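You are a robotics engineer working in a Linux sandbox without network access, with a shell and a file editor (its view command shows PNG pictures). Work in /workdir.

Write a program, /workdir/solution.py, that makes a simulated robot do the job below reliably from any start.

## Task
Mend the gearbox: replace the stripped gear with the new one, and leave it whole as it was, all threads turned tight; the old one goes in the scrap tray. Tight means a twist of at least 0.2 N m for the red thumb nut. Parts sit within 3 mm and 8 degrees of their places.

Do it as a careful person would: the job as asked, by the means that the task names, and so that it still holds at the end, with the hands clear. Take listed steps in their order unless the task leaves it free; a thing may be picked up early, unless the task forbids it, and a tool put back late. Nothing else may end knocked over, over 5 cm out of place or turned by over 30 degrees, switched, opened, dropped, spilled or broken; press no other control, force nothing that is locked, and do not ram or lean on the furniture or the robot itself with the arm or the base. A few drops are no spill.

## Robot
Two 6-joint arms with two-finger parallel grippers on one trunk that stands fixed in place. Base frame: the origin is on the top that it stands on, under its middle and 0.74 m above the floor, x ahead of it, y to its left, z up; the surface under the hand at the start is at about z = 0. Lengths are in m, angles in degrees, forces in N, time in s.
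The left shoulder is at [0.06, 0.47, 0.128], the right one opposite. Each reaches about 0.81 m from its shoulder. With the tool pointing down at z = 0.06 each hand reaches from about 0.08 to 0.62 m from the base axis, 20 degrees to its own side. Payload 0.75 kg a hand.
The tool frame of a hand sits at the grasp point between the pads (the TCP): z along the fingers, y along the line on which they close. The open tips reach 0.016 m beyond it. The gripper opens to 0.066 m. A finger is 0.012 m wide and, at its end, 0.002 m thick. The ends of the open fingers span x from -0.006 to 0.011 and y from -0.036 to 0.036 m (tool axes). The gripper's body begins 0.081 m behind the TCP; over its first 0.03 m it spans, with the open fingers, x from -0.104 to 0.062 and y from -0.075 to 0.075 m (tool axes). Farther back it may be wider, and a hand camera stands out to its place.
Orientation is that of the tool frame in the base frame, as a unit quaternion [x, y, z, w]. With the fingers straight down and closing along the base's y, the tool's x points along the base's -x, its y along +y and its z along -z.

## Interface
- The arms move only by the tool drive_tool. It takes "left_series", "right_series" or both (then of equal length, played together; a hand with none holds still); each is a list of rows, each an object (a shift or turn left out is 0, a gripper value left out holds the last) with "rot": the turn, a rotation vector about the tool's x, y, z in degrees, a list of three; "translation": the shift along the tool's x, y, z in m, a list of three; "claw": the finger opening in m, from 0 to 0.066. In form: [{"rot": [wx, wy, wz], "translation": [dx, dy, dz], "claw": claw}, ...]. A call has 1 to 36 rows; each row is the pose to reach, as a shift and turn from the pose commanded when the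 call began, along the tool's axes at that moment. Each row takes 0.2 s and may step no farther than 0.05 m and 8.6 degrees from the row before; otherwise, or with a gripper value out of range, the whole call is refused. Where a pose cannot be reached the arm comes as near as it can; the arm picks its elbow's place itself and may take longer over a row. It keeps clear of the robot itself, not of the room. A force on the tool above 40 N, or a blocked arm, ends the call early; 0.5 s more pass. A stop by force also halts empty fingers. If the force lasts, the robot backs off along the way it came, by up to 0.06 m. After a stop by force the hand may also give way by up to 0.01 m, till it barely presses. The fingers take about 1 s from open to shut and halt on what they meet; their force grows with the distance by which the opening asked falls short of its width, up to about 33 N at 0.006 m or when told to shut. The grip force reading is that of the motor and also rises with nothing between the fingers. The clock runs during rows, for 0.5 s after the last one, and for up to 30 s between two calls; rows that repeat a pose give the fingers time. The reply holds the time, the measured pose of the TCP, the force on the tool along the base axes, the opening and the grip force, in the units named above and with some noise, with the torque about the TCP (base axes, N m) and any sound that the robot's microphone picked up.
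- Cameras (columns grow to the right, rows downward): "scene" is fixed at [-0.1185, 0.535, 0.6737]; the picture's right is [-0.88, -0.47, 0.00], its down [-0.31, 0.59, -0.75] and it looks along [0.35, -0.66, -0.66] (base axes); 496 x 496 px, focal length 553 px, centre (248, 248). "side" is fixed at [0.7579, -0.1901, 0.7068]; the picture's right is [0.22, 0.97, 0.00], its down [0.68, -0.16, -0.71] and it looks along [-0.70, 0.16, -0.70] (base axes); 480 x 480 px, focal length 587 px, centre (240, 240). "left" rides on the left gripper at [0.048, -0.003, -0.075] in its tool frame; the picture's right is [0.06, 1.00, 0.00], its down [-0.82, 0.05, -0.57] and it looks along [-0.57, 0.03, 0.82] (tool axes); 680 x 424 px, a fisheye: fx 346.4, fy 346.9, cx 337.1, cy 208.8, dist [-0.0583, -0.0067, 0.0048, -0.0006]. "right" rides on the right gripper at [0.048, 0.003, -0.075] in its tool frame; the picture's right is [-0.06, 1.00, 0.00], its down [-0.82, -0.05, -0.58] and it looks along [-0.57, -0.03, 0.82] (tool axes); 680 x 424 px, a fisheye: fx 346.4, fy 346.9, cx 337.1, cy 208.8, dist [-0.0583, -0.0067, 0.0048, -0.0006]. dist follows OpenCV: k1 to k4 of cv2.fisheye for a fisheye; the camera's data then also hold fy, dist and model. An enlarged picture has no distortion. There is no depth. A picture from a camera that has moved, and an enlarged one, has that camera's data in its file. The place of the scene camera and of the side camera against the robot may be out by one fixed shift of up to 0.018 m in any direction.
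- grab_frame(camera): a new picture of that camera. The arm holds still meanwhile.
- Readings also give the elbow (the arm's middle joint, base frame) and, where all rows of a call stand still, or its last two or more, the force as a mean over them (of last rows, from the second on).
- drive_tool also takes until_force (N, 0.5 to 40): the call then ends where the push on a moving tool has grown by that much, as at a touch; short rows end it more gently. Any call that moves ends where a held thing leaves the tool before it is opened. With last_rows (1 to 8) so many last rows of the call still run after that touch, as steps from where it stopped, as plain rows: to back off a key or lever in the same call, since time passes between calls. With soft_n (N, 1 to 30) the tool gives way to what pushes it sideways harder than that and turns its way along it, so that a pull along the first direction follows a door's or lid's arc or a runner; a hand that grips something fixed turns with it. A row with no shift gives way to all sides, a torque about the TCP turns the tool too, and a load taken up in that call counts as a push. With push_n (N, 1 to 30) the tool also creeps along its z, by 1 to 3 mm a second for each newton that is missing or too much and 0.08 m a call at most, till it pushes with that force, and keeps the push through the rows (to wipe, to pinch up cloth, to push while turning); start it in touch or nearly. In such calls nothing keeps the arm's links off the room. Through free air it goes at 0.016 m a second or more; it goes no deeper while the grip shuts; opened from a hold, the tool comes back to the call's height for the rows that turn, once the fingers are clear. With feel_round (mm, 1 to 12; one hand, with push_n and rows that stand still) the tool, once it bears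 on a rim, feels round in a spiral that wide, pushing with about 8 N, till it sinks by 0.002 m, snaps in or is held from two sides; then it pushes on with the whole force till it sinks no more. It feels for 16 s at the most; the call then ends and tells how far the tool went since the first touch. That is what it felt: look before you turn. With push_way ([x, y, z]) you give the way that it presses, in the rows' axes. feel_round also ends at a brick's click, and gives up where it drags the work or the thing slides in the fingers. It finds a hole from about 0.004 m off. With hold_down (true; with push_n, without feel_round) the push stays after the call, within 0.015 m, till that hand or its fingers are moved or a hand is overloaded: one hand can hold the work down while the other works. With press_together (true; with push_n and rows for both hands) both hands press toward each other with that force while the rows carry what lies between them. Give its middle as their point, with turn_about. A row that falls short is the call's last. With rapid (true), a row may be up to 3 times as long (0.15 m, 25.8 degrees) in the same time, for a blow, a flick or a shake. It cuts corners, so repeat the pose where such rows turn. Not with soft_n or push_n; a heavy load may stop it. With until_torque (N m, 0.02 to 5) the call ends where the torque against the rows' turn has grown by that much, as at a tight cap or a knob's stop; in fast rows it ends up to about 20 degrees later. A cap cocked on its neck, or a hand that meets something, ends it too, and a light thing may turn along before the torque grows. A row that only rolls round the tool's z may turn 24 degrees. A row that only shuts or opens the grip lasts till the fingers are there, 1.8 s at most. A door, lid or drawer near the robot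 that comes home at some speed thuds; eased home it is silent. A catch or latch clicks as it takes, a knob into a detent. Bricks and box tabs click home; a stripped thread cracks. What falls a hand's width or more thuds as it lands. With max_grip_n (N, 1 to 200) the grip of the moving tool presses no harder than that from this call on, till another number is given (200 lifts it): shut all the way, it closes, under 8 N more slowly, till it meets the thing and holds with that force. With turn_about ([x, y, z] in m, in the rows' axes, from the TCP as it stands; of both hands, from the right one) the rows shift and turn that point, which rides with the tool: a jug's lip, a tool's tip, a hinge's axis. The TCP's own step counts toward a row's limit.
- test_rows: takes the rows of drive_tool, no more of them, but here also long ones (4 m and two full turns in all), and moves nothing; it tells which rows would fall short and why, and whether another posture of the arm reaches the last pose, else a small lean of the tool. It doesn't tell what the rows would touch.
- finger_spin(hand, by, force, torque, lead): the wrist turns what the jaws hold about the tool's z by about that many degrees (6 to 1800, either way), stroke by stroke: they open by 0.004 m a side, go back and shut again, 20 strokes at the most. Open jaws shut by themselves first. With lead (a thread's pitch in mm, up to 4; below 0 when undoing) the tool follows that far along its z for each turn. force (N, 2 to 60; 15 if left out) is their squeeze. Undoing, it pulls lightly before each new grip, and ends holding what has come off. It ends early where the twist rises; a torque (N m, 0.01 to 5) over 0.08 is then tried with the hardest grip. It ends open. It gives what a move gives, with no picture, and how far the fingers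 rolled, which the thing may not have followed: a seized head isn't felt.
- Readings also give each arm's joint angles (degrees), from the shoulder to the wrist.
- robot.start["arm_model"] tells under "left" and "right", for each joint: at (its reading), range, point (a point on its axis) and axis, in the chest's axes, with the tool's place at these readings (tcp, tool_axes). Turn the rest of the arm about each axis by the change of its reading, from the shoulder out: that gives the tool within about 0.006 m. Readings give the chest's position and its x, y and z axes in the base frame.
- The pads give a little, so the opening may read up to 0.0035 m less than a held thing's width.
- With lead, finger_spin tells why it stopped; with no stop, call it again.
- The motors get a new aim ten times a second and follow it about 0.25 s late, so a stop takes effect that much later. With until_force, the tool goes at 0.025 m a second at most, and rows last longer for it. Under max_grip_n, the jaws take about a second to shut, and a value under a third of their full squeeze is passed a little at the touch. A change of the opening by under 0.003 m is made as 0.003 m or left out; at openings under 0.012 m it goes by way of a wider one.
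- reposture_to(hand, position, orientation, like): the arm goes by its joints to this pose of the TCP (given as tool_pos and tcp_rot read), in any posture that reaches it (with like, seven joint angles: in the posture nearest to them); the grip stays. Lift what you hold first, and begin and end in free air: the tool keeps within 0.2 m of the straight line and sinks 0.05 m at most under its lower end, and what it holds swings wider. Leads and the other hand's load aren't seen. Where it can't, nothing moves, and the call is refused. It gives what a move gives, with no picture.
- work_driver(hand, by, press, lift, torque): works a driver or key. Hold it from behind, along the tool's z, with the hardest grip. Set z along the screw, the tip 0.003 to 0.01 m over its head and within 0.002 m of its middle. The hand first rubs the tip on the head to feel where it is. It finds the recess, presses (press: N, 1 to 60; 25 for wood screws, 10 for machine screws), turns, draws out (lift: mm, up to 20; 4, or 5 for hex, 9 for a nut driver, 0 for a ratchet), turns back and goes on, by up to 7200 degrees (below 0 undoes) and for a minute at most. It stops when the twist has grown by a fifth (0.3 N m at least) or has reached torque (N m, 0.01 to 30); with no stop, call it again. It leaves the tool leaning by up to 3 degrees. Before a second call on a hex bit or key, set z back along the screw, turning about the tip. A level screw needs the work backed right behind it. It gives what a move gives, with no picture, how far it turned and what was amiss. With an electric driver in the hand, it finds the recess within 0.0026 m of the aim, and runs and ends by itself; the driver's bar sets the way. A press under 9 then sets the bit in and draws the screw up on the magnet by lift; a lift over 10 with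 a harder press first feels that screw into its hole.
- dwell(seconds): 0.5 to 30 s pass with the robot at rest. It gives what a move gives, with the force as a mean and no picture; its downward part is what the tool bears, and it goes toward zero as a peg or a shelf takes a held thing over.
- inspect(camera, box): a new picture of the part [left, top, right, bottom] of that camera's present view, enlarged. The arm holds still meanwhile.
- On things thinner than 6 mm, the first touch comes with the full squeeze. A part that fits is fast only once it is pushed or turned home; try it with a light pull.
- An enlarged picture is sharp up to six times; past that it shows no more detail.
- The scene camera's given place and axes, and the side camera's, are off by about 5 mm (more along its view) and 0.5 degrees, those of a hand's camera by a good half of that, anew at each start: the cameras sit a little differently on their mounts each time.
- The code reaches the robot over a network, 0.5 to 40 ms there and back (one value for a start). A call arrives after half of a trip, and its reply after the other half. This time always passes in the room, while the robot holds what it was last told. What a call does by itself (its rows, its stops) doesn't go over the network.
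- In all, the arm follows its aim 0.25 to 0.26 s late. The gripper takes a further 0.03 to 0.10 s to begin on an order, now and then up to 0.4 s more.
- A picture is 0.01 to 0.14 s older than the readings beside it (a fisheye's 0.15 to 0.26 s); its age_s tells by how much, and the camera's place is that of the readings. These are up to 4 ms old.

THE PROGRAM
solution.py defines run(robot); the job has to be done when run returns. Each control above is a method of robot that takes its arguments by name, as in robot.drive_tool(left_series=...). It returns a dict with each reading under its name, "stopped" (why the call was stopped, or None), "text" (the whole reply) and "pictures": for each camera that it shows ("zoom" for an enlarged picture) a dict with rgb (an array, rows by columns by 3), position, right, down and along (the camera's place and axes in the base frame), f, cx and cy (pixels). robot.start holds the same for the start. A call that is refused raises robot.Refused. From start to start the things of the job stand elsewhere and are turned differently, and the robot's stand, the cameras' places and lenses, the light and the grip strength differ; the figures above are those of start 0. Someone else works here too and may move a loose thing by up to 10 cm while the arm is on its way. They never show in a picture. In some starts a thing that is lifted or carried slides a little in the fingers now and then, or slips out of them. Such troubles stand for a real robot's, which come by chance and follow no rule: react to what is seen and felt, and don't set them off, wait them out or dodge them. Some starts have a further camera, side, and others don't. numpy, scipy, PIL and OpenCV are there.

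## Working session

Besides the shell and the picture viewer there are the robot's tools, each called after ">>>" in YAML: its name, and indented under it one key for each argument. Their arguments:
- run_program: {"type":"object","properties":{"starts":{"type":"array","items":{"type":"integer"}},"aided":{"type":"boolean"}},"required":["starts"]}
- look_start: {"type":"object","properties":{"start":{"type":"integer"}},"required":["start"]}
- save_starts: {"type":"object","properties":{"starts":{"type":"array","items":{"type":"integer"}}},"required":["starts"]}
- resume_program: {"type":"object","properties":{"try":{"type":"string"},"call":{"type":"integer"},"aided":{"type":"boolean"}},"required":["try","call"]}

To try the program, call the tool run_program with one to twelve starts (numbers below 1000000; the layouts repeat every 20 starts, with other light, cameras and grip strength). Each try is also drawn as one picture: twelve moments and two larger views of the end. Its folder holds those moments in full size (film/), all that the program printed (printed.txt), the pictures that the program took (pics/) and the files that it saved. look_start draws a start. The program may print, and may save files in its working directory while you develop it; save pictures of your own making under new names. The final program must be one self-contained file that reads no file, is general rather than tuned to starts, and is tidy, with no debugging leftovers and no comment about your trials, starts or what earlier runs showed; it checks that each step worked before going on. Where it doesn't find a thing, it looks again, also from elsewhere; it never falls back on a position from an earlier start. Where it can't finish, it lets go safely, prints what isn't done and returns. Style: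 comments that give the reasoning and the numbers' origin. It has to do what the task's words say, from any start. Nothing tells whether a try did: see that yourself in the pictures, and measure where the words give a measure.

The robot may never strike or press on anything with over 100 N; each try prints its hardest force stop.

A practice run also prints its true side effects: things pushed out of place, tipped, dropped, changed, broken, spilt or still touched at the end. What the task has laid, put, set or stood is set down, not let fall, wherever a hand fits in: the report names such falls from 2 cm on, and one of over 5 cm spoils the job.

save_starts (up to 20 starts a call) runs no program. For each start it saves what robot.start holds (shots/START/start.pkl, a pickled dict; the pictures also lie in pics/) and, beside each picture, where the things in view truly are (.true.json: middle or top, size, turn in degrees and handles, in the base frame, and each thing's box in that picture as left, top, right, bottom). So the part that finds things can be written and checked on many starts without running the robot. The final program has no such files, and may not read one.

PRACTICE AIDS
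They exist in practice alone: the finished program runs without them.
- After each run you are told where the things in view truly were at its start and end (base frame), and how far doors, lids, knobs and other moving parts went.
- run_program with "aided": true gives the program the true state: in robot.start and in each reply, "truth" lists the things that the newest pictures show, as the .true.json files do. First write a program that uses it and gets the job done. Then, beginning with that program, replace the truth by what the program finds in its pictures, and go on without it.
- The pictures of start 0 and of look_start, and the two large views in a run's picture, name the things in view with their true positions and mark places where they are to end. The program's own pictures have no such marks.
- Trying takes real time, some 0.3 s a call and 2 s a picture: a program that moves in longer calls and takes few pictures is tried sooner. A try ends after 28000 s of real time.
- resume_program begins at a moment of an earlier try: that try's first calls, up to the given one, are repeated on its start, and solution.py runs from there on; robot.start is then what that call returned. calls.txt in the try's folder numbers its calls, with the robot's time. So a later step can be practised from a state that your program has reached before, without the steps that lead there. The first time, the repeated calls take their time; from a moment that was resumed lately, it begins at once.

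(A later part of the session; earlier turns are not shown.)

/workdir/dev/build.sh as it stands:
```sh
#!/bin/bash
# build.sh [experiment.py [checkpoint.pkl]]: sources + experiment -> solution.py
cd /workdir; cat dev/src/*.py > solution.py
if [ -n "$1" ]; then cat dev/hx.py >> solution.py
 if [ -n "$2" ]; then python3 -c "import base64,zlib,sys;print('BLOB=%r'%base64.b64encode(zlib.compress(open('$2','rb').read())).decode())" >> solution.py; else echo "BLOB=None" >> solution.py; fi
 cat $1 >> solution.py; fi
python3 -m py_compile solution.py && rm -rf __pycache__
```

```bash
cd /workdir/dev; cat src/70_plan.py
```

```text
# ---------------------------------------------------------------- planning

HEADROOM = STUD_TOP + 0.018  # the hand and its load cross the bench no lower than this
SLACKS = (0.004, 0.0015)  # room round the fingers: ample where it can be had, else tight; the hand's body gets three times that
SPARE_OPENING = 0.012
TURNS = np.array([flat(0, 0, 0, yaw) for yaw in np.radians(np.arange(-180, 180, 7.5))])
# The bridge's holes let it rock by 4 degrees on the studs, which spares the arm some reach.
CANTS = np.radians([0, -1.5, 1.5, -3, 3])


def grip_pose(model, yaw=0.0, lean=0.0, slide=0.0):
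    """The tool's pose in a part's frame. `slide` moves the grip along the bridge.

    The fingers' lowest corner stays at the model's tip height, and the pads'
    middle line meets the part's axis. A nut sits on the tool's own axis
    instead, so that rolling the wrist turns it.
    """
    turn = hand_turn(yaw, lean)
    beyond = (model.grip_height - model.tip_height - TIP_HALF_WIDTH * abs(np.sin(lean))) / np.cos(lean)
    return frame(turn, (0, slide, model.grip_height) + turn @ ((0, 0, beyond) - TIP * (model is not NUT, 1, 1)))


def grips(model):
    """Ways to hold a part, the most upright first.

    Close to the robot the waist's limit calls for a lean. One that tips the
    camera down is better than one that tips it up.
    """
    if model is BRIDGE:
        ways = lattice((-90, 90), span(50, 5), span(0.06, 0.02))
    else:
        ways = lattice([0], span(50, 2.5), [0])
    costs = np.abs(ways) @ (0, 0.1, 40) + 0.7 * (ways[:, 1] < 0)
    return (grip_pose(model, *ways[k] * (DEG, DEG, 1)) for k in np.argsort(costs, kind="stable"))


def hand_points(opening):
    """Points on the hand in the tool's frame, and how many slacks of room each needs."""
    fingers = np.vstack([on_finger(FINGER_SKIN, side, opening) for side in (-1, 1)])
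    return np.vstack([fingers, BODY_POINTS]), np.r_[np.ones(len(fingers)), np.full(len(BODY_POINTS), 3)]


class Planner(Sight):
    """Chooses arms, grips, places and ways that are within reach and touch nothing."""

    def __init__(self, robot):
        super().__init__(robot)
        self.bad_spots = []  # places on the mat that turned out to be taken
        self.bad_poses = []  # poses that a hand failed to get to in the present step

    def load(self, arm):
        return next((part for part in self.parts if part.hand is arm), None)

    def is_clear(self, points, room, bodies):
        """Whether points keep their room from everything. Solids count from the bench up, so the way straight up is clear too."""
        if (points[:, 2] < self.ground.heights[self.ground.cells(points)] + np.maximum(room - 0.004, 0)).any():
            return False
        for pose, solids in bodies:
            tops = np.array(solids)[:, 6:] + pose[2, 3]
            low = points[:, 2] < tops.max() + room
            near = plan_distances(solids, carry(inverse(pose), points[low])) < room[low]
            if (near & (points[low, 2] < tops + np.maximum(room[low] - 0.003, 0.0003))).any():
                return False
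        return True

    def best_site(self, arm, part, grip, sites, costs, slack, leeway=0.0):
        """The cheapest of the part's possible poses that this arm, holding it so, can come down on. Gives (cost, site)."""
        tools = sites @ grip
        q = arm.joints_for(tools)
        usable = arm.chain.allows(q, leeway)
        for bad in self.bad_poses:
            usable &= (norm(tools[:, :2, 3] - bad[:2, 3]) > 0.015) | (norm(tools[:, :3, 0] - bad[:3, 0]) > 20 * DEG)
        usable = np.flatnonzero(usable)
        above = tools[usable]
        above[:, 2, 3] += np.maximum(HEADROOM - sites[usable, 2, 3], 0)
        usable = usable[arm.chain.allows(arm.joints_for(above), leeway)]
        # Little roll keeps moves short, and a well bent arm holds its line best.
        costs = (costs + 0.15 * np.abs(q[:, 5]) + 1.5 * np.maximum(90 * DEG - q[:, 2], 0))[usable]
        points, shares = hand_points(part.model.across + SPARE_OPENING)
        bodies = self.bodies(part) if len(usable) else []
        for k in np.argsort(costs)[:100]:
            if self.is_clear(carry(tools[usable[k]], points), slack * shares, bodies):
                return costs[k], sites[usable[k]]
        return None

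    def sites_at(self, part, pose):
        """A part's poses at one place, with their costs: a wheel may lie any way round, and the bridge may rock."""
        if part.model is BRIDGE:
            return np.array([pose @ frame(rotation([0, cant, 0])) for cant in CANTS]), 40 * np.abs(CANTS)
        return pose @ TURNS, np.zeros(len(TURNS))

    def seat_sites(self, part):
        return self.sites_at(part, self.gearbox() @ part.seat)

    def tray_sites(self, part):
        """The tray's floor, its middle first; the wheel stays 6 mm from the walls."""
        spots = lattice(span(0.026, 0.013), span(0.016, 0.016), [TRAY.floor])
        sites = np.concatenate([flat(*carry(self.tray.pose, spot)[:2], TRAY.floor) @ TURNS for spot in spots])
        return sites, np.repeat(100 * norm(spots[:, :2]), len(TURNS))

    def parking_sites(self, part):
        """Bare mat near the part's seat, with room for the fingers all round."""
        bare = ndimage.binary_closing(self.ground.ever_bare, np.ones((3, 3))) & ~self.ground.covered(self.bodies(part), 0.008)
        rooms = [ndimage.distance_transform_edt(mask) * Ground.CELL for mask in (bare, bare & self.ground.now_bare)]
        spots = lattice(np.arange(0.06, 0.5, 0.02), span(0.42, 0.02), [0])
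        turns = TURNS[::2] if part.model is BRIDGE else TURNS[::4]
        sites = np.repeat(turns[None], len(spots), 0)
        sites[..., :3, 3] = spots[:, None]
        sites = sites.reshape(-1, 4, 4)
        _, _, dx, dy, radius, _, _ = part.model.plan[0]
        spine = self.ground.cells(sites[:, None, :3, 3] + sites[:, None, :3, 1] * span(dy, 0.022)[:, None])
        room, fresh = (r[spine].min(1) - radius - dx for r in rooms)
        away = lambda point: norm(sites[:, :2, 3] - point[:2])
        costs = 10 * away((self.gearbox() @ part.seat)[:3, 3]) + 100 * np.maximum(0.03 - room, 0) + 2 * (fresh < 0.008)
        costs += sum(5 * (away(spot) < 0.06) for spot in self.bad_spots)
        costs += sum(30 * np.maximum(0.24 - away(arm.chain.shoulder), 0) for arm in self.arms)  # a folded arm has few grips
        if part.model is BRIDGE:
            costs += 0.3 * np.abs(np.arctan2(sites[:, 1, 0], sites[:, 0, 0]))
        return sites[room > 0.012], costs[room > 0.012]

    def choose_grip(self, part, goals):
        """An arm and its pose on the part, such that it can also put the part on one of the goals."""
        pose = self.pose_of(part)
        starts = self.sites_at(part, flat(*pose[:3, 3], yaw_of(pose)))
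        for slack in SLACKS:
            for grip in grips(part.model):
                plans = []
                for arm in self.arms:
                    take = self.best_site(arm, part, grip, *starts, slack)
                    put = take and self.best_site(arm, part, grip, *goals, slack)
                    if put:
                        plans.append((take[0] + put[0], arm, take[1] @ grip))
                if plans:
                    return min(plans, key=lambda plan: plan[0])[1:]
        return None

    def choose_site(self, part, goals):
        """Where the part goes, as it now lies in the fingers. That differs a little from the plan, hence the leeway."""
        for slack, leeway in [(slack, 0) for slack in SLACKS] + [(0.001, DEG)]:
            found = self.best_site(part.hand, part, inverse(part.in_hand), *goals, slack, leeway)
            if found:
                return found[1]
        return None

    def choose_strokes(self, nut):
        """An arm and its poses through the longest stroke, up to half a turn counterclockwise, in which it can follow the nut."""
        # The fingers' ends stay 5.5 mm over the bridge, for open fingers that sank beside it would push the case.
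        pose = flat(*self.pose_of(nut)[:2, 3], BRIDGE_TOP + 0.0055 - NUT.tip_height)
        points, shares = hand_points(NUT.across + SPARE_OPENING)
        bodies, best = self.bodies(nut), None
        for lean, arm in ((lean, arm) for lean in np.radians(span(40, 2.5)) for arm in self.arms):
            tools = pose @ TURNS @ grip_pose(NUT, 0, lean)
            q = arm.joints_for(tools)
            good = arm.chain.allows(q)
            for k in np.flatnonzero(good):
                good[k] = self.is_clear(carry(tools[k], points), 0.003 * shares, bodies)
            for first in np.flatnonzero(good):
                run = (first + np.arange(25)) % len(TURNS)
                whole = good[run] & np.r_[True, np.abs(np.diff(q[run, 5])) < np.pi]  # the roll cannot pass its own end
                run = run[np.cumprod(whole) > 0]
                cost = 24 / len(run) + 4 * abs(lean) + (lean != 0) + 0.5 * (lean < 0) \
                    + 0.15 * abs(q[run, 5].mean()) + 1.5 * max(90 * DEG - q[first, 2], 0)
                if len(run) > 4 and (best is None or cost < best[0]):
                    best = cost, arm, tools[run]
        if best is None:
            raise Trouble(f"no arm can turn the {nut.name}")
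        return best[1:]

    def vantage(self, arm, point, distance, yaw):
        """A pose near that yaw whose camera has the point in the free upper part of its picture."""
        sight = arm.lens()[:3, :3] @ (0, -np.sin(20 * DEG), np.cos(20 * DEG))
        ways = lattice(np.radians(np.arange(-180, 180, 15)), np.radians(np.arange(-30, 41, 5)))
        points, shares = hand_points(0.066)
        for way in sorted(ways, key=lambda way: abs(wrapped(way[0] - yaw)) + 2 * abs(way[1] - 5 * DEG)):
            turn = hand_turn(*way)
            tool = frame(turn, point - turn @ (distance * sight + arm.lens()[:3, 3]))
            if arm.chain.allows(arm.joints_for(tool)) and self.is_clear(carry(tool, points), 0.008 * shares, self.bodies()):
                return tool
        return None

    def way_to(self, arm, goal, opening, headroom=HEADROOM):
        """Joint angles for going straight up, across and straight down, over a hump if something is in the way."""
        points, shares = hand_points(opening)
        load = self.load(arm)
        if load:
            points = np.vstack([points, carry(load.in_hand, skin(load.model.solids))])
            shares = np.pad(shares, (0, len(points) - len(shares)), constant_values=2)
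        lowest = lambda tool: carry(tool, points)[:, 2].min()

        def upright(tool):
            rise = max(headroom - lowest(tool), 0)
            return [raised(tool, height) for height in np.linspace(0, rise, 2 + int(rise / 0.02))]

        up, down = upright(arm.tool), upright(goal)[::-1]
        ends = arm.joints_for([up[-1], down[0]])
        share = np.linspace(0, 1, 2 + int(np.abs((ends[1] - ends[0]) / np.radians([4, 4, 5, 7, 7, 7])).max()))
        level = [arm.tool_at(q) for q in np.linspace(*ends, len(share))]
        line = np.interp(share, (0, 1), (lowest(up[-1]), lowest(down[0])))
        bodies = self.bodies()
        for slack, hump in ((slack, hump) for slack in (0.004, 0.001) for hump in (0, 0.05, 0.1, 0.15, 0.2)):
            heights = line + hump * np.minimum(4 * np.minimum(share, 1 - share), 1)
            across = [raised(tool, height - lowest(tool)) for tool, height in zip(level, heights)]
            if all(arm.chain.allows(arm.joints_for(tool), 1.5 * DEG) and self.is_clear(carry(tool, points), slack * shares, bodies)
                   for tool in across[1:-1]):
                return [arm.joints_for(stretch) for stretch in (up, across, down)]
        self.bad_poses.append(goal)
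        raise Trouble(f"there is no free way for the {arm.side} hand")
```

```bash
cd /workdir/dev; cat src/80_job.py; cat hx.py
```

```text
# ---------------------------------------------------------------- the job

# A nut runs 6.2 turns, at 1 mm each, between the thread's start and the bridge.
THREAD_TURNS, THREAD_START = 6.2, BRIDGE_TOP + 0.006
# The twist to reach, over the joints' friction: well above the 0.2 N m asked, and below the 0.55 at which the pads slip.
TIGHT = 0.34


class Mender(Planner):
    """The steps of the job. Each checks its result and raises Trouble where it failed."""

    def __init__(self, robot):
        super().__init__(robot)
        self.resting = set()
        self.steps = self.plan_steps()

    # ------------------------------------------------------------ moving and looking

    def travel(self, arm, goal, opening=None):
        """Takes a hand to a pose, after the other has made room."""
        for other in self.arms:
            if other is not arm:
                self.rest(other)
        self.resting.discard(arm)
        self.cross(arm, goal, opening)

    def cross(self, arm, goal, opening):
        # Until the bench is mapped, the hands stay as high as they began.
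        up, across, down = self.way_to(arm, goal, max(arm.width, opening or 0), HEADROOM if self.found else 0.22)
        if norm(up[-1] - up[0]) > DEG:
            arm.follow(up[1:], touching=True, rest=0)
            self.check(arm)
        if not arm.aim_known:
            arm.restate_aim()
        arm.follow(np.vstack([across[1:], down[1:]]), claw=None if opening is None or abs(opening - arm.width) < 0.002 else opening)
        if arm.stopped or norm(gap(goal, arm.tool)[:3]) > 0.015:
            self.bad_poses.append(goal)
            arm.aim_known, arm.stopped = False, arm.stopped or "fell short of its place"
        self.check(arm)

    def rest(self, arm):
        """Parks a hand straight ahead of its shoulder, out of the other's reach."""
        if arm not in self.resting:
            self.cross(arm, frame(hand_turn(0), arm.chain.shoulder + (0.2, -0.03 * arm.sign, 0.13)), None)
            self.resting.add(arm)

    def check(self, arm):
        """Raises Trouble if the hand has lost its load or its last move was cut short."""
        load = self.load(arm)
        if load and arm.width < load.model.across - 0.006:
            load.near, load.hand, load.pose = arm.tool[:2, 3], None, None
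            raise Trouble(f"the {load.name} slipped out of the fingers")
        if arm.stopped:
            raise Trouble(f"the {arm.side} hand {arm.stopped}")

    def look(self, arm):
        """Takes a picture and updates the load's pose in the fingers, the calibration and the map from it."""
        view, load = arm.picture(), self.load(arm)
        self.check(arm)
        if load:
            view.load_seen = self.sight_load(view, load) or self.sight_load(view, load, 0.008)
            for solid in load.model.solids:
                view.hide(carry(self.pose_of(load), skin([solid])), 3 if view.load_seen else 20)
        view.gearbox_seen = self.sight_gearbox(view)
        self.ground.take_in(view)
        return view

    def overlook(self, arm, side=0.21):
        """Poses high up whose pictures together cover this arm's half of the bench, each a strip above the fingers."""
        for lean in (-14, 5, 24):
            turn = hand_turn(0, lean * DEG)
            yield frame(turn, (0.2, side * arm.sign, 0.49) + arm.chain.hand * turn[:, 2])

    # ------------------------------------------------------------ finding things

    def survey(self):
        """Finds the gearbox, calibrates both arms on it, maps the bench and finds the tray and the new gear."""
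        views = []
        for side in (0.21, 0.15, 0.3):
            for arm in self.arms:
                for pose in self.overlook(arm, side):
                    self.cross(arm, pose, 0.066)
                    views.append(arm.picture())
                    self.sight_fingers(views[-1])
            for view in views:
                self.place_camera(view)
                self.found and self.sight_gearbox(view) or self.discover_gearbox(view)
            if self.found:
                break
        else:
            raise Trouble("the gearbox was not found")
        self.map_bench(views)
        for arm in self.arms:
            sightings = 0
            for distance, yaw in ((0.25, 0), (0.19, 60), (0.19, -60), (0.22, 30), (0.22, -30)):
                pose = self.vantage(arm, carry(self.gearbox(), (0, 0.03 * arm.sign, 0.03)), distance, yaw * DEG)
                if pose is not None and sightings < 3:
                    self.travel(arm, pose)
                    views.append(arm.picture())
                    self.sight_fingers(views[-1])
                    sightings += self.sight_gearbox(views[-1]) or self.discover_gearbox(views[-1])
            if not sightings:
                raise Trouble(f"the {arm.side} camera does not make out the gearbox")
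        self.map_bench(views)

    def map_bench(self, views):
        self.ground.forget()
        for view in views:
            self.place_camera(view)
            self.ground.take_in(view)
        for part in (self.tray, self.new):
            finds = [find for view in views for find in self.suspects(view, part)]
            part.pose = max(finds, key=lambda find: find[0])[1] if finds else None
        self.ground.raise_unknown([(pose, TRAY.plan if solids is TRAY.solids else solids) for pose, solids in self.bodies()])

    def search(self, part):
        """Looks for a part that is not where it was thought to be: near there first, then over the whole bench."""
        point = np.r_[self.gearbox()[:2, 3] if part.near is None else part.near, 0]
        arms = sorted(self.arms, key=lambda arm: norm(arm.chain.shoulder - point))
        seat = None if part.seat is None else self.gearbox() @ part.seat
        if seat is not None and norm(seat[:2, 3] - point[:2]) < 0.08 and self.find_on_seat(part, arms):
            return
        poses = [(arm, self.vantage(arm, point, 0.3, yaw * DEG)) for arm in arms for yaw in (0, 90, -90)]
        for arm, pose in poses + [(arm, pose) for arm in arms for pose in self.overlook(arm)]:
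            if pose is not None:
                self.travel(arm, pose, None if self.load(arm) else 0.066)
                view = self.look(arm)
                finds = [find for find in self.suspects(view, part) if find[0] > 0.6]
                if finds:
                    part.pose = self.label_end(view, finds[0][1]) if part is self.bridge else finds[0][1]
                    return
        raise Trouble(f"the {part.name} was not found")

    def find_on_seat(self, part, arms):
        """A part that slips out over its shaft or stud slides back down it."""
        for arm in arms:
            pose = self.vantage(arm, (self.gearbox() @ part.seat)[:3, 3], 0.14, 0)
            if pose is not None:
                self.travel(arm, pose, 0.066)
                view = self.look(arm)
                part.seated = True
                part.seated = self.sight_part(view, part, 0.002, 0.008) is not None
                return part.seated
        return False

    def mislay(self, part):
        part.near, part.seated, part.pose = self.pose_of(part)[:2, 3], False, None
        raise Trouble(f"the {part.name} is not where it was")

    # ------------------------------------------------------------ taking and putting

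    def clear_height(self, part):
        """How far over its grip the hand is clear of a part and of the pin that it sits on."""
        return max(part.model.height + 0.02, (part.model.pin_top + 0.01 - part.seat[2, 3]) * part.seated)

    def take(self, part, goals):
        """Picks a part up, with a grip that suits where it is to go."""
        plan = self.choose_grip(part, goals(part)) or self.choose_grip(part, self.parking_sites(part))
        if plan is None:
            self.bad_poses.clear()
            raise Trouble(f"no hand can take the {part.name}")
        (arm, tool), model, planned = plan, part.model, self.pose_of(part)
        opening = model.across + SPARE_OPENING
        self.travel(arm, raised(tool, self.clear_height(part)), opening)
        pose = self.sight_part(self.look(arm), part, *((0.002, 0.008) if part.seated else (0.010, 0)))
        if pose is None:
            self.mislay(part)
        if not part.seated:
            part.pose = pose
        twist = wrapped(yaw_of(pose) - yaw_of(planned)) if model is BRIDGE else 0
        if abs(twist) > 10 * DEG:
            raise Trouble("the bridge lies the other way round")
        tool = flat(*pose[:3, 3], twist) @ flat(*-planned[:3, 3]) @ tool
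        above = raised(tool, model.height - model.tip_height + 0.004)
        arm.line(above, 0.01)
        arm.settle(above, 0.0012)
        if not arm.stopped:
            arm.line(tool, 0.005, touching=True)
        if arm.stopped or norm(gap(tool, arm.tool)[:3]) > 0.004 or not arm.settle(tool, 0.001, 2) and norm(gap(tool, arm.tool)[:3]) > 0.003:
            self.bad_poses.append(tool)
            raise Trouble(f"the fingers do not get down round the {part.name}")
        arm.grip(0)
        if abs(arm.width - model.across) > 0.003:
            arm.grip(opening)
            raise Trouble(f"the fingers missed the {part.name}")
        was_seated, part.in_hand = part.seated, inverse(arm.tool) @ pose
        part.hand, part.seated = arm, False
        if was_seated:
            self.draw_off(part)

    def draw_off(self, part):
        """Lifts a part off its shaft or studs, after a light pull has shown that it is free."""
        arm, start = part.hand, part.hand.tool
        arm.line(raised(start, 0.006 + 2 * arm.give()), 0.002, touching=True)
        self.check(arm)
        if arm.tool[2, 3] - start[2, 3] < 0.003:
            arm.line(start, 0.003, touching=True)
            self.let_go(part, True)
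            raise Trouble(f"the {part.name} is still fast")
        arm.line(raised(start, part.model.pin_top + 0.008 - part.seat[2, 3]), 0.004, touching=True, rest=0)
        self.check(arm)

    def lower(self, part, over, bottom):
        """Leads the held part down until it stands, pushing harder only where it sticks. Gives its height.

        over(height) is the tool's pose with the part's underside at that height.
        """
        arm, pushes = part.hand, 1
        height = lambda: self.pose_of(part)[2, 3]
        arm.line(over(bottom + 0.001), 0.004, touching=True)
        for _ in range(8):
            self.check(arm)
            before, give = height(), arm.give()
            arm.line(over(before - pushes * give), 0.002, touching=True, rest=1)
            if before - height() < 0.35 * give:
                pushes += 1
                if height() < bottom + 0.0015 or pushes > 3:
                    break
        self.check(arm)
        say("   lowered", mm(height() - bottom), arm.force)  # DEV
        return height()

    def let_go(self, part, seated):
        """Opens the fingers and lifts them clear."""
        arm, pose = part.hand, self.pose_of(part)
        arm.grip(part.model.across + SPARE_OPENING)
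        part.hand, part.seated, part.pose = None, seated, flat(*pose[:3, 3], yaw_of(pose))
        arm.line(raised(arm.tool, self.clear_height(part)), 0.008, touching=True)

    def set_down(self, part, goals):
        """Stands the held part on the mat or in the tray."""
        arm, site = part.hand, self.choose_site(part, goals(part))
        if site is None:
            self.bad_poses.clear()
            if goals == self.tray_sites:
                self.set_down(part, self.parking_sites)
            raise Trouble(f"the {part.name} cannot be set down with this grip")
        over = lambda height: raised(site, height - site[2, 3]) @ inverse(part.in_hand)
        self.travel(arm, over(0.055))
        view = self.look(arm)
        if goals == self.tray_sites:
            pose = self.sight_part(view, self.tray, 0.012)
            if pose is None:
                self.mislay(self.tray)
            site[:2, 3] += pose[:2, 3] - self.tray.pose[:2, 3]
            self.tray.pose = flat(*pose[:2, 3], 0, yaw_of(pose))
        elif not self.ground.looks_bare(view, site, part.model):
            self.bad_spots.append(site[:2, 3])
            raise Trouble(f"the place for the {part.name} is taken")
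        arm.line(over(site[2, 3] + 0.012), 0.01, touching=True, rest=0)
        self.check(arm)
        if self.lower(part, over, site[2, 3]) > site[2, 3] + 0.005:
            self.bad_spots.append(site[:2, 3])
            raise Trouble(f"something is under the {part.name}")
        self.let_go(part, False)
        part.pose[2, 3] = site[2, 3]
        pose = self.sight_part(self.look(arm), part)
        if pose is None:
            self.mislay(part)
        part.pose = pose

    def put_on(self, part):
        """Threads the held part onto its shaft or studs and leads it down to its seat."""
        arm, model = part.hand, part.model
        site = self.choose_site(part, self.seat_sites(part))
        if site is None:
            self.set_down(part, self.parking_sites)
            raise Trouble(f"the {part.name} needs another grip")
        local = inverse(self.gearbox()) @ site
        over = lambda height: self.gearbox() @ raised(local, height - local[2, 3]) @ inverse(part.in_hand)
        self.travel(arm, over(model.pin_top + 0.012))
        for _ in range(5):
            view = self.look(arm)
            if view.load_seen:
                arm.line(over(model.pin_top + 0.003), 0.005)
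                arm.settle(over(model.pin_top + 0.003), 0.0007)
                self.check(arm)
                # The chamfers lead the part in from about 2.5 mm off. If it stands on the pin's end, it stays high.
                arm.line(over(model.pin_top - 0.003 - 2 * arm.give()), 0.002, touching=True)
                self.check(arm)
                say("   caught", mm(self.pose_of(part)[2, 3] - model.pin_top), arm.force, view.gearbox_seen)  # DEV
                if self.pose_of(part)[2, 3] < model.pin_top - 0.0035:
                    break
            arm.line(over(model.pin_top + 0.008), 0.004)
        else:
            self.set_down(part, self.parking_sites)
            raise Trouble(f"the {part.name} does not go on")
        bottom = THREAD_START if model is NUT else local[2, 3]
        self.lower(part, over, bottom)
        self.let_go(part, True)
        pose = self.sight_part(self.look(arm), part, 0.002, 0.008)
        if pose is None:
            self.mislay(part)
        if pose[2, 3] > bottom + 0.003:
            raise Trouble(f"the {part.name} is not down on its seat")

    def bring(self, part, goals):
        """Takes a part from wherever it is and puts it on one of the goals."""
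        if goals == self.tray_sites and self.tray.pose is None:
            self.search(self.tray)
        if self.pose_of(part) is None:
            self.search(part)
            if part.seated and goals == self.seat_sites:
                return
        if not part.hand:
            self.take(part, goals)
        if goals == self.seat_sites:
            self.put_on(part)
        else:
            self.set_down(part, goals)

    # ------------------------------------------------------------ the thumb nuts

    def straddle(self, nut):
        """Brings the open fingers round a nut. Gives the arm, its poses through a stroke, and the nut's height."""
        arm, tools = self.choose_strokes(nut)
        planned, middle = self.gearbox(), len(tools) // 2
        self.travel(arm, raised(tools[middle], 0.03), NUT.across + SPARE_OPENING)
        pose = self.sight_part(self.look(arm), nut, 0.002, 0.008)
        if pose is None:
            self.mislay(nut)
        tools = self.gearbox() @ inverse(planned) @ tools
        arm.line(raised(tools[middle], 0.02), 0.01)
        arm.settle(raised(tools[middle], 0.02), 0.0012)
        arm.line(tools[middle], 0.005)
        arm.settle(tools[middle])
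        self.check(arm)
        self.belief.loosen("case", [0.0005, 0.0005, 0.2 * DEG])  # the twist will shift the case between its blocks
        return arm, tools, pose[2, 3]

    def swing(self, arm, tools, holding):
        """Turns the hand about the stud through these poses, holding the nut or open, and checks that it stayed on it."""
        width = NUT.across + SPARE_OPENING * (not holding)
        claw = None if abs(arm.width - width) < 0.004 else 0 if holding else width
        path = arm.joints_for(tools)
        if tilt_of(tools[0] @ frame(hand_turn(0))) < 1.5 * DEG:
            # An upright hand only rolls, which may go three times as fast. Open, it first makes good what the thread has dragged it.
            stand = (arm.q if holding else path[-1])[:5]
            path = [np.r_[stand, roll] for roll in (arm.q[5], path[-1, 5])]
        arm.follow(path, touching=True, rest=0, claw=claw)
        self.check(arm)
        if abs(arm.width - width) > 0.003 or norm(gap(tools[-1], arm.tool)[:3]) > 0.005:
            self.leave_nut(arm)
            raise Trouble("the fingers came off the nut")

    def leave_nut(self, arm):
        arm.grip(NUT.across + SPARE_OPENING)
        arm.line(raised(arm.tool, 0.03), 0.008, touching=True)

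    def take_off(self, nut):
        if nut.seated:
            arm, tools, _ = self.straddle(nut)
            self.swing(arm, tools[len(tools) // 2::-1], False)
            # Off the thread a nut just spins, so spare turns do no harm.
            for _ in range(int(np.ceil((THREAD_TURNS + 0.7) * len(TURNS) / (len(tools) - 1)))):
                self.swing(arm, tools[1:], True)
                self.swing(arm, tools[-2::-1], False)
            self.leave_nut(arm)
            pose = self.sight_part(self.look(arm), nut, 0.002, 0.008)
            if pose is not None and pose[2, 3] < THREAD_START - 0.003:
                raise Trouble(f"the {nut.name} has not come up its thread")
        self.bring(nut, self.parking_sites)

    def fasten(self, nut):
        free = 0
        if not nut.seated:
            self.bring(nut, self.seat_sites)
            free = THREAD_TURNS - 0.7
        arm, tools, _ = self.straddle(nut)
        self.swing(arm, tools[len(tools) // 2:], False)
        tight = self.screw_down(arm, tools[::-1], free)
        self.leave_nut(arm)
        pose = self.sight_part(self.look(arm), nut, 0.002, 0.008)
        if not tight or pose is None or pose[2, 3] > BRIDGE_TOP + 0.003:
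            raise Trouble(f"the {nut.name} is not tight on the bridge")

    def screw_down(self, arm, tools, free):
        """Turns the nut stroke by stroke, the first `free` turns without a pause. Says whether it got tight."""
        # What the reading shows with the nut running free; a lean brings more joints' friction into it.
        friction = 0.05 + 0.22 * np.sin(tilt_of(tools[0] @ frame(hand_turn(0))))
        last, at, turned, twists = len(tools) - 1, 0, 0, [0]
        while turned < (THREAD_TURNS + 2) * len(TURNS):
            if at == last:
                self.swing(arm, tools[-2::-1], False)
                at = 0
            # On the bridge the twist grows by 0.011 N m a degree: 22 degrees at a time cannot overshoot, and 7.5 find the mark.
            steps = min(last if turned + last <= free * len(TURNS) else 3 if twists[-1] < 0.1 else 1, last - at)
            self.swing(arm, tools[at + 1:at + 1 + steps], True)
            at, turned = at + steps, turned + steps
            twists.append(arm.torque[2] - friction)
            say("   twist", turned * 7.5, round(twists[-1], 2), mm(arm.width), mm(gap(arm.tool, tools[at])[:3]))  # DEV
            # Either the mark is reached, or the pads slip short of it but above what is asked.
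            if twists[-1] > TIGHT and twists[-2] > 0.1 or len(twists) > 8 and np.median(twists[-8:]) > 0.24:
                return True
        return False

    # ------------------------------------------------------------ the whole

    def withdraw(self):
        for arm in self.arms:
            self.rest(arm)

    def plan_steps(self):
        """The job as (description, action, arguments). The gears overlap, so they come off from the top and go back from the bottom."""
        stack = [self.bridge, self.output, self.middle]
        return [("find the gearbox", self.survey, ())] \
            + [(f"take the {nut.name} off", self.take_off, (nut,)) for nut in self.nuts] \
            + [(f"take the {part.name} off", self.bring, (part, self.parking_sites)) for part in stack] \
            + [("put the stripped gear in the scrap tray", self.bring, (self.old, self.tray_sites))] \
            + [(f"put the {part.name} on", self.bring, (part, self.seat_sites)) for part in [self.new] + stack[::-1]] \
            + [(f"screw the {nut.name} tight", self.fasten, (nut,)) for nut in self.nuts] \
            + [("draw the hands clear", self.withdraw, ())]

    def mend(self):
        """Works through the steps, taking each up again from wherever a mishap leaves it."""
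        mishaps = 0
        while self.steps and mishaps < 8:
            _, action, arguments = self.steps[0]
            try:
                action(*arguments)
                self.steps.pop(0)
                self.bad_poses.clear()
                mishaps = 0
                self.stage()  # DEV
            except Trouble as trouble:
                print(f"Trouble: {trouble}.")
                mishaps += 1


# ---- dev helpers (never in the final program)
import pickle, base64, time, zlib
np.set_printoptions(precision=3,suppress=True,linewidth=200)
class Counted:
    def __init__(s,robot,n=0): s.__dict__.update(r=robot,n=n,start=robot.start,Refused=robot.Refused,truth=robot.start.get('truth',[]),clock=0)
    def __getattr__(s,name):
        f=getattr(s.r,name)
        def g(**k):
            out=f(**k); s.n+=1
            if out.get('truth') and out.get('pictures'): s.truth=out['truth']
            s.clock=out.get('clock',s.clock)
            return out
        return g
class _P(pickle.Pickler):
    def persistent_id(s,o):
        if isinstance(o,Counted): return 'robot'
        if isinstance(o,type) and o.__name__ in globals() and globals()[o.__name__] is o and o.__module__==Counted.__module__: return 'c:'+o.__name__
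        for n in ('GEAR','NUT','BRIDGE','TRAY','is_pale','is_black','is_brown','is_red','is_blue'):
            if o is globals()[n]: return 'c:'+n
        if isinstance(o,View): return 'n:'
        if isinstance(o,dict) and 'pictures' in o and 'text' in o: return 'reply'
def checkpoint(robot,name,state):
    with open('ck_%s.pkl'%name,'wb') as f: _P(f).dump((robot.n,state))
    print('CK',name,'call',robot.n,'t',robot.clock)
def restore(robot,blob):
    import io
    c=Counted(robot)
    class U(pickle.Unpickler):
        def persistent_load(s,p): return c if p=='robot' else robot.start if p=='reply' else None if p=='n:' else globals()[p[2:]]
    n,state=U(io.BytesIO(zlib.decompress(base64.b64decode(blob)))).load()
    c.n=n
    return c,state
def tr(robot,*names):
    return [(t['name'][:6],t['centre'],t['yaw'],t['tilt']) for t in robot.truth if any(n in t['name'] for n in names) and 'centre' in t]

def fresh(robot,n):
    c=Counted(robot,n); c.start={**pickle.loads(zlib.decompress(base64.b64decode(BLOB))),**c.dwell(seconds=.5)}; return c
def draw(view,scale=1.5):
    im=(255*(np.clip(view.rgb[:,:,::-1],0,255)/255)**.7).astype('uint8'); im[view.free==0]//=2
    im=cv2.resize(im,None,fx=scale,fy=scale,interpolation=cv2.INTER_CUBIC)
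    for f in view.fits:
        if not hasattr(f,'debug'): continue
        for a,v,s,m in zip(*f.debug):
            if s: cv2.circle(im,tuple(((a+.5)*scale*16-8).astype(int)),16,(0,255,0) if v and abs(m)<1.0 else (0,160,255) if v else (0,0,255),-1,cv2.LINE_AA,4)
    return im
def mm(v): return (np.asarray(v)*1e3).round(1)
```

```bash
cd /workdir; dev/build.sh /workdir/dev/full.py; grep -c "def run" solution.py
```

```text
1
```

>>> run_program:
  starts: [21,22,23,24,27,28]

```text
start 21: the program ran to its end; ended at 548 s after 223 calls; force stops 0; side effects: none; picture: runs/030_start21/film.png
truly, at the start (base frame, m): new gear middle [0.083, -0.117, 0.011], turned 14.0 degrees; middle gear middle [0.15, 0.048, 0.042], turned -90.0 degrees; output gear middle [0.15, 0.012, 0.053], turned -90.0 degrees; bearing bridge middle [0.15, 0.05, 0.07], turned -90.0 degrees; red thumb nut middle [0.15, 0.134, 0.081], turned -90.0 degrees; red thumb nut middle [0.15, -0.034, 0.081], turned -90.0 degrees; stripped gear middle [0.15, 0.084, 0.031], turned -90.0 degrees; scrap tray top [0.093, 0.277, 0.004], turned -73.0 degrees; parts bin middle [0.4, -0.5, 0.043], turned -88.0 degrees; hex bolt middle [0.388, -0.466, 0.009], turned -90.0 degrees; hex bolt middle [0.41, -0.466, 0.009], turned -86.0 degrees; hex bolt middle [0.369, -0.53, 0.009], turned -87.0 degrees; hex bolt middle [0.476, -0.464, 0.009], turned -89.0 degrees; limit switch middle [0.325, 0.56, 0.013], turned -93.0 degrees; parts bin middle [0.4, 0.6, 0.043], turned -92.0 degrees; scrap tray middle [0.093, 0.277, 0.015], turned -73.0 degrees
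truly, at the end (base frame, m): new gear middle [0.083, -0.117, 0.011], turned 14.0 degrees; middle gear middle [0.15, 0.048, 0.042], turned -90.0 degrees; output gear middle [0.15, 0.012, 0.053], turned -90.0 degrees; bearing bridge middle [0.257, 0.279, 0.005], turned 135.0 degrees; red thumb nut middle [0.214, 0.222, 0.008], turned -66.0 degrees; red thumb nut middle [0.196, -0.138, 0.008], turned 25.0 degrees; stripped gear middle [0.15, 0.084, 0.031], turned -90.0 degrees; scrap tray top [0.093, 0.277, 0.004], turned -73.0 degrees; gearbox case middle [0.181, 0.05, 0.05], turned -90.0 degrees; leaflet middle [0.374, -0.047, 0.133], turned -85.0 degrees; hex bolt middle [0.388, -0.466, 0.009], turned -90.0 degrees; scrap tray middle [0.093, 0.277, 0.015], turned -73.0 degrees; parts bin middle [0.4, -0.5, 0.043], turned -88.0 degrees; hex bolt middle [0.369, -0.53, 0.009], turned -87.0 degrees; hex bolt middle [0.41, -0.466, 0.009], turned -86.0 degrees; hex bolt middle [0.476, -0.464, 0.009], turned -89.0 degrees
[212] TROUBLE the output gear is not where it was
[223] TROUBLE no hand can take the output gear
[223] TROUBLE no hand can take the output gear
[223] TROUBLE no hand can take the output gear
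[223] TROUBLE no hand can take the output gear
[223] TROUBLE no hand can take the output gear
[223] TROUBLE no hand can take the output gear
[223] TROUBLE no hand can take the output gear
GAVE UP take the output gear off
cpu 73

start 22: the program ran to its end; ended at 945 s after 479 calls; force stops 0; side effects: none; picture: runs/030_start22/film.png
truly, at the start (base frame, m): new gear middle [0.307, -0.239, 0.011], turned 139.0 degrees; middle gear middle [0.2, -0.052, 0.042], turned -90.0 degrees; output gear middle [0.2, -0.088, 0.053], turned -90.0 degrees; bearing bridge middle [0.2, -0.05, 0.07], turned -90.0 degrees; red thumb nut middle [0.2, 0.034, 0.081], turned -90.0 degrees; red thumb nut middle [0.2, -0.134, 0.081], turned -90.0 degrees; stripped gear middle [0.2, -0.016, 0.031], turned -90.0 degrees; scrap tray top [0.209, 0.219, 0.004], turned -57.0 degrees; leaflet middle [0.464, -0.039, 0.133], turned -90.0 degrees; scrap tray middle [0.209, 0.219, 0.015], turned -57.0 degrees; gearbox case middle [0.231, -0.05, 0.05], turned -90.0 degrees; parts bin middle [0.45, 0.5, 0.043], turned -92.0 degrees
truly, at the end (base frame, m): new gear middle [0.2, -0.016, 0.031], turned 172.0 degrees; middle gear middle [0.2, -0.052, 0.042], turned -76.0 degrees; output gear middle [0.2, -0.088, 0.053], turned -99.0 degrees; bearing bridge middle [0.2, -0.05, 0.069], turned -90.0 degrees; red thumb nut middle [0.201, 0.034, 0.081], turned -167.0 degrees; red thumb nut middle [0.199, -0.134, 0.081], turned -134.0 degrees; stripped gear middle [0.209, 0.218, 0.015], turned -75.0 degrees; scrap tray top [0.209, 0.219, 0.004], turned -57.0 degrees; limit switch middle [0.378, 0.545, 0.013], turned -90.0 degrees; parts bin middle [0.45, 0.5, 0.043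], turned -92.0 degrees; scrap tray middle [0.209, 0.219, 0.015], turned -57.0 degrees; parts bin middle [0.45, -0.6, 0.043], turned -88.0 degrees
DONE
cpu 43

start 23: the program ran to its end; ended at 1179 s after 556 calls; force stops 0; side effects: none; picture: runs/030_start23/film.png
truly, at the start (base frame, m): new gear middle [0.249, -0.145, 0.011], turned -93.0 degrees; middle gear middle [0.25, 0.048, 0.042], turned -90.0 degrees; output gear middle [0.25, 0.012, 0.053], turned -90.0 degrees; bearing bridge middle [0.25, 0.05, 0.07], turned -90.0 degrees; red thumb nut middle [0.25, 0.134, 0.081], turned -90.0 degrees; red thumb nut middle [0.25, -0.034, 0.081], turned -90.0 degrees; stripped gear middle [0.25, 0.084, 0.031], turned -90.0 degrees; scrap tray top [0.27, 0.26, 0.004], turned -105.0 degrees; gearbox case middle [0.281, 0.05, 0.05], turned -90.0 degrees; scrap tray middle [0.27, 0.26, 0.015], turned -105.0 degrees; leaflet middle [0.487, 0.028, 0.133], turned -93.0 degrees; limit switch middle [0.425, 0.56, 0.013], turned -93.0 degrees; parts bin middle [0.5, 0.6, 0.043], turned -92.0 degrees; limit switch middle [0.428, 0.645, 0.013], turned -90.0 degrees
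truly, at the end (base frame, m): new gear middle [0.25, 0.084, 0.031], turned 112.0 degrees; middle gear middle [0.25, 0.048, 0.042], turned -106.0 degrees; output gear middle [0.25, 0.012, 0.053], turned -91.0 degrees; bearing bridge middle [0.25, 0.05, 0.069], turned -90.0 degrees; red thumb nut middle [0.251, 0.134, 0.081], turned -114.0 degrees; red thumb nut middle [0.25, -0.034, 0.081], turned 165.0 degrees; stripped gear middle [0.27, 0.259, 0.015], turned -75.0 degrees; scrap tray top [0.27, 0.26, 0.004], turned -105.0 degrees; scrap tray middle [0.27, 0.26, 0.015], turned -105.0 degrees; hex bolt middle [0.469, -0.53, 0.009], turned -87.0 degrees; hex bolt middle [0.487, -0.467, 0.009], turned -90.0 degrees; parts bin middle [0.5, -0.5, 0.043], turned -88.0 degrees; hex bolt middle [0.51, -0.466, 0.009], turned -86.0 degrees; parts bin middle [0.5, 0.6, 0.043], turned -92.0 degrees; hex bolt middle [0.576, -0.464, 0.009], turned -89.0 degrees; gearbox case middle [0.281, 0.05, 0.05], turned -90.0 degrees
[80] TROUBLE the first nut has not come up its thread
[173] TROUBLE the fingers came off the nut
[183] TROUBLE the fingers came off the nut
DONE
cpu 52

start 24: the program ran to its end; ended at 977 s after 490 calls; force stops 0; side effects: none; picture: runs/030_start24/film.png
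truly, at the start (base frame, m): new gear middle [0.295, -0.184, 0.011], turned -100.0 degrees; middle gear middle [0.3, -0.002, 0.042], turned -90.0 degrees; output gear middle [0.3, -0.038, 0.053], turned -90.0 degrees; bearing bridge middle [0.3, 0.0, 0.07], turned -90.0 degrees; red thumb nut middle [0.3, 0.084, 0.081], turned -90.0 degrees; red thumb nut middle [0.3, -0.084, 0.081], turned -90.0 degrees; stripped gear middle [0.3, 0.034, 0.031], turned -90.0 degrees; scrap tray top [0.324, 0.216, 0.004], turned -68.0 degrees; scrap tray middle [0.324, 0.216, 0.015], turned -68.0 degrees; gearbox case middle [0.331, 0.0, 0.05], turned -90.0 degrees; leaflet middle [0.561, 0.115, 0.133], turned -91.0 degrees
truly, at the end (base frame, m): new gear middle [0.3, 0.034, 0.031], turned 146.0 degrees; middle gear middle [0.3, -0.002, 0.042], turned -76.0 degrees; output gear middle [0.3, -0.038, 0.053], turned -99.0 degrees; bearing bridge middle [0.3, 0.0, 0.069], turned -91.0 degrees; red thumb nut middle [0.301, 0.084, 0.081], turned 155.0 degrees; red thumb nut middle [0.299, -0.084, 0.081], turned -177.0 degrees; stripped gear middle [0.321, 0.212, 0.015], turned -75.0 degrees; scrap tray top [0.324, 0.216, 0.004], turned -68.0 degrees; scrap tray middle [0.324, 0.216, 0.015], turned -68.0 degrees; hex bolt middle [0.537, -0.517, 0.009], turned -90.0 degrees; hex bolt middle [0.519, -0.58, 0.009], turned -87.0 degrees; parts bin middle [0.55, -0.55, 0.043], turned -88.0 degrees; parts bin middle [0.55, 0.55, 0.043], turned -92.0 degrees; hex bolt middle [0.56, -0.516, 0.009], turned -86.0 degrees
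[421] TROUBLE the fingers do not get down round the second nut
DONE
cpu 44

start 27: the program ran to its end; ended at 514 s after 198 calls; force stops 0; side effects: rg bridge is still touched; picture: runs/030_start27/film.png
truly, at the start (base frame, m): new gear middle [0.088, -0.306, 0.011], turned 105.0 degrees; middle gear middle [0.15, -0.052, 0.042], turned -90.0 degrees; output gear middle [0.15, -0.088, 0.053], turned -90.0 degrees; bearing bridge middle [0.15, -0.05, 0.07], turned -90.0 degrees; red thumb nut middle [0.15, 0.034, 0.081], turned -90.0 degrees; red thumb nut middle [0.15, -0.134, 0.081], turned -90.0 degrees; stripped gear middle [0.15, -0.016, 0.031], turned -90.0 degrees; scrap tray top [0.131, 0.163, 0.004], turned -76.0 degrees; leaflet middle [0.375, -0.102, 0.133], turned -85.0 degrees; gearbox case middle [0.181, -0.05, 0.05], turned -90.0 degrees; scrap tray middle [0.131, 0.163, 0.015], turned -76.0 degrees; parts bin middle [0.4, -0.6, 0.043], turned -88.0 degrees; hex bolt middle [0.369, -0.63, 0.009], turned -87.0 degrees
truly, at the end (base frame, m): new gear middle [0.088, -0.306, 0.011], turned 105.0 degrees; middle gear middle [0.15, -0.052, 0.042], turned -90.0 degrees; output gear middle [0.15, -0.088, 0.053], turned -90.0 degrees; bearing bridge middle [0.151, -0.05, 0.1], turned -90.0 degrees; red thumb nut middle [0.257, 0.143, 0.008], turned 85.0 degrees; red thumb nut middle [0.14, -0.238, 0.008], turned -96.0 degrees; stripped gear middle [0.15, -0.016, 0.031], turned -90.0 degrees; scrap tray top [0.131, 0.163, 0.004], turned -76.0 degrees; gearbox case middle [0.181, -0.05, 0.05], turned -90.0 degrees; leaflet middle [0.375, -0.102, 0.133], turned -85.0 degrees; scrap tray middle [0.131, 0.163, 0.015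], turned -76.0 degrees; limit switch middle [0.384, 0.459, 0.013], turned -94.0 degrees; parts bin middle [0.4, 0.5, 0.043], turned -92.0 degrees; limit switch middle [0.472, 0.455, 0.013], turned -89.0 degrees
[198] TROUBLE the bridge cannot be set down with this grip
[198] TROUBLE the bridge cannot be set down with this grip
[198] TROUBLE the bridge cannot be set down with this grip
[198] TROUBLE the bridge cannot be set down with this grip
[198] TROUBLE the bridge cannot be set down with this grip
[198] TROUBLE the bridge cannot be set down with this grip
[198] TROUBLE the bridge cannot be set down with this grip
[198] TROUBLE the bridge cannot be set down with this grip
GAVE UP take the bridge off
cpu 29

start 28: the program ran to its end; ended at 1419 s after 569 calls; force stops 0; side effects: none; picture: runs/030_start28/film.png
truly, at the start (base frame, m): new gear middle [0.032, -0.095, 0.011], turned -27.0 degrees; middle gear middle [0.15, -0.052, 0.042], turned -90.0 degrees; output gear middle [0.15, -0.088, 0.053], turned -90.0 degrees; bearing bridge middle [0.15, -0.05, 0.07], turned -90.0 degrees; red thumb nut middle [0.15, 0.034, 0.081], turned -90.0 degrees; red thumb nut middle [0.15, -0.134, 0.081], turned -90.0 degrees; stripped gear middle [0.15, -0.016, 0.031], turned -90.0 degrees; scrap tray top [0.159, 0.248, 0.004], turned -125.0 degrees; leaflet middle [0.377, -0.105, 0.133], turned -90.0 degrees; gearbox case middle [0.181, -0.05, 0.05], turned -90.0 degrees; scrap tray middle [0.159, 0.248, 0.015], turned -125.0 degrees; parts bin middle [0.4, 0.5, 0.043], turned -92.0 degrees
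truly, at the end (base frame, m): new gear middle [0.15, -0.015, 0.031], turned 10.0 degrees; middle gear middle [0.15, -0.051, 0.042], turned -95.0 degrees; output gear middle [0.15, -0.088, 0.053], turned -94.0 degrees; bearing bridge middle [0.15, -0.05, 0.069], turned -90.0 degrees; red thumb nut middle [0.15, 0.034, 0.081], turned 125.0 degrees; red thumb nut middle [0.15, -0.134, 0.081], turned -75.0 degrees; stripped gear middle [0.158, 0.244, 0.015], turned 126.0 degrees; scrap tray top [0.159, 0.248, 0.004], turned -125.0 degrees; parts bin middle [0.4, 0.5, 0.043], turned -92.0 degrees; parts bin middle [0.4, -0.6, 0.043], turned -88.0 degrees; scrap tray middle [0.159, 0.248, 0.015], turned -125.0 degrees; hex bolt middle [0.369, -0.63, 0.009], turned -87.0 degrees; leaflet middle [0.377, -0.105, 0.133], turned -90.0 degrees
[300] TROUBLE the middle gear is not where it was
[333] TROUBLE the output gear slipped out of the fingers
[433] TROUBLE the fingers came off the nut
DONE
cpu 42
```

```bash
cd /workdir; tail -42 runs/030_start21/log.txt | cut -c1-170; echo; tail -30 runs/030_start27/log.txt | cut -c1-170
```

```text
     v171 left [(0.47, 160), (0.47, 159), (0.69, 77)]
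[176 472] set_down second nut left
[180 477]    load second nut 0.73 [-0.3 -0.2  1.1] tilt 1.3 w 25.9
[184 484]    lowered -1.2 [ 0.   1.7 22. ]
     v180 left [(0.73, 64), (0.47, 75), (0.47, 75)]
[188 488]    part second nut 0.79 [-0.6  0.8  0.4] z 0.4
     v188 left [(0.43, 50), (0.43, 50), (0.79, 88)]
[188 488] CK 03 call 188 t 488.1
[188 488] take bridge None
[192 498]    part bridge 0.84 [ 0.3 -3.  -0.2] z 64.8
     v192 left [(0.67, 201), (0.84, 120)]
[197 508] set_down bridge left
[201 516]    load bridge 0.82 [ 1.   0.3 -0.3] tilt 0.1 w 29.4
[204 522]    lowered -0.0 [ 0.2  0.1 18.9]
     v201 left [(0.82, 105), (0.59, 60), (0.59, 60)]
[208 526]    part bridge 0.9 [-0.  -0.2 -0.3] z -0.3
     v208 left [(0.48, 25), (0.48, 25), (0.9, 129)]
[208 526] CK 04 call 208 t 525.8
[208 526] take output gear None
[212 533]    part output gear 0.41 [-1.3 -2.  -3.6] z 38.4
[212 533] TROUBLE the output gear is not where it was
     v212 left [(0.66, 208), (0.41, 73)]
[212 533] search output gear None
[216 539]    part output gear 0.37 [ 2.1 -2.   0.2] z 42.2
     v216 left [(0.65, 251), (0.37, 60)]
     v220 left [(0.69, 335)]
     v223 left [(0.67, 272)]
[223 548] take output gear None
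[223 548] TROUBLE no hand can take the output gear
[223 548] take output gear None
[223 548] TROUBLE no hand can take the output gear
[223 548] take output gear None
[223 548] TROUBLE no hand can take the output gear
[223 548] take output gear None
[223 548] TROUBLE no hand can take the output gear
[223 548] take output gear None
[223 548] TROUBLE no hand can take the output gear
[223 548] take output gear None
[223 548] TROUBLE no hand can take the output gear
[223 548] take output gear None
[223 548] TROUBLE no hand can take the output gear
[223 548] CK end call 223 t 548.4

[169 464] take second nut None
[172 469]    part second nut 0.74 [-0.3  1.3  3.4] z 77.4
     v172 right [(0.96, 234), (0.74, 79)]
[177 478] set_down second nut right
[181 483]    load second nut 0.66 [ 0.2 -0.3 -0.8] tilt 0.4 w 26.2
[185 490]    lowered -1.5 [-2.  -5.6 27.4]
     v181 right [(0.66, 57), (0.72, 112)]
[189 494]    part second nut 0.79 [-0.5 -0.3 -0.3] z -0.3
     v189 right [(0.67, 132), (0.79, 84)]
[189 494] CK 03 call 189 t 493.9
[189 494] take bridge None
[193 504]    part bridge 0.86 [ 0.1  0.7 -0.4] z 64.6
     v193 right [(0.96, 298), (0.86, 120)]
[198 514] set_down bridge right
[198 514] TROUBLE the bridge cannot be set down with this grip
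[198 514] set_down bridge right
[198 514] TROUBLE the bridge cannot be set down with this grip
[198 514] set_down bridge right
[198 514] TROUBLE the bridge cannot be set down with this grip
[198 514] set_down bridge right
[198 514] TROUBLE the bridge cannot be set down with this grip
[198 514] set_down bridge right
[198 514] TROUBLE the bridge cannot be set down with this grip
[198 514] set_down bridge right
[198 514] TROUBLE the bridge cannot be set down with this grip
[198 514] set_down bridge right
[198 514] TROUBLE the bridge cannot be set down with this grip
[198 514] set_down bridge right
[198 514] TROUBLE the bridge cannot be set down with this grip
[198 514] CK end call 198 t 513.9
```

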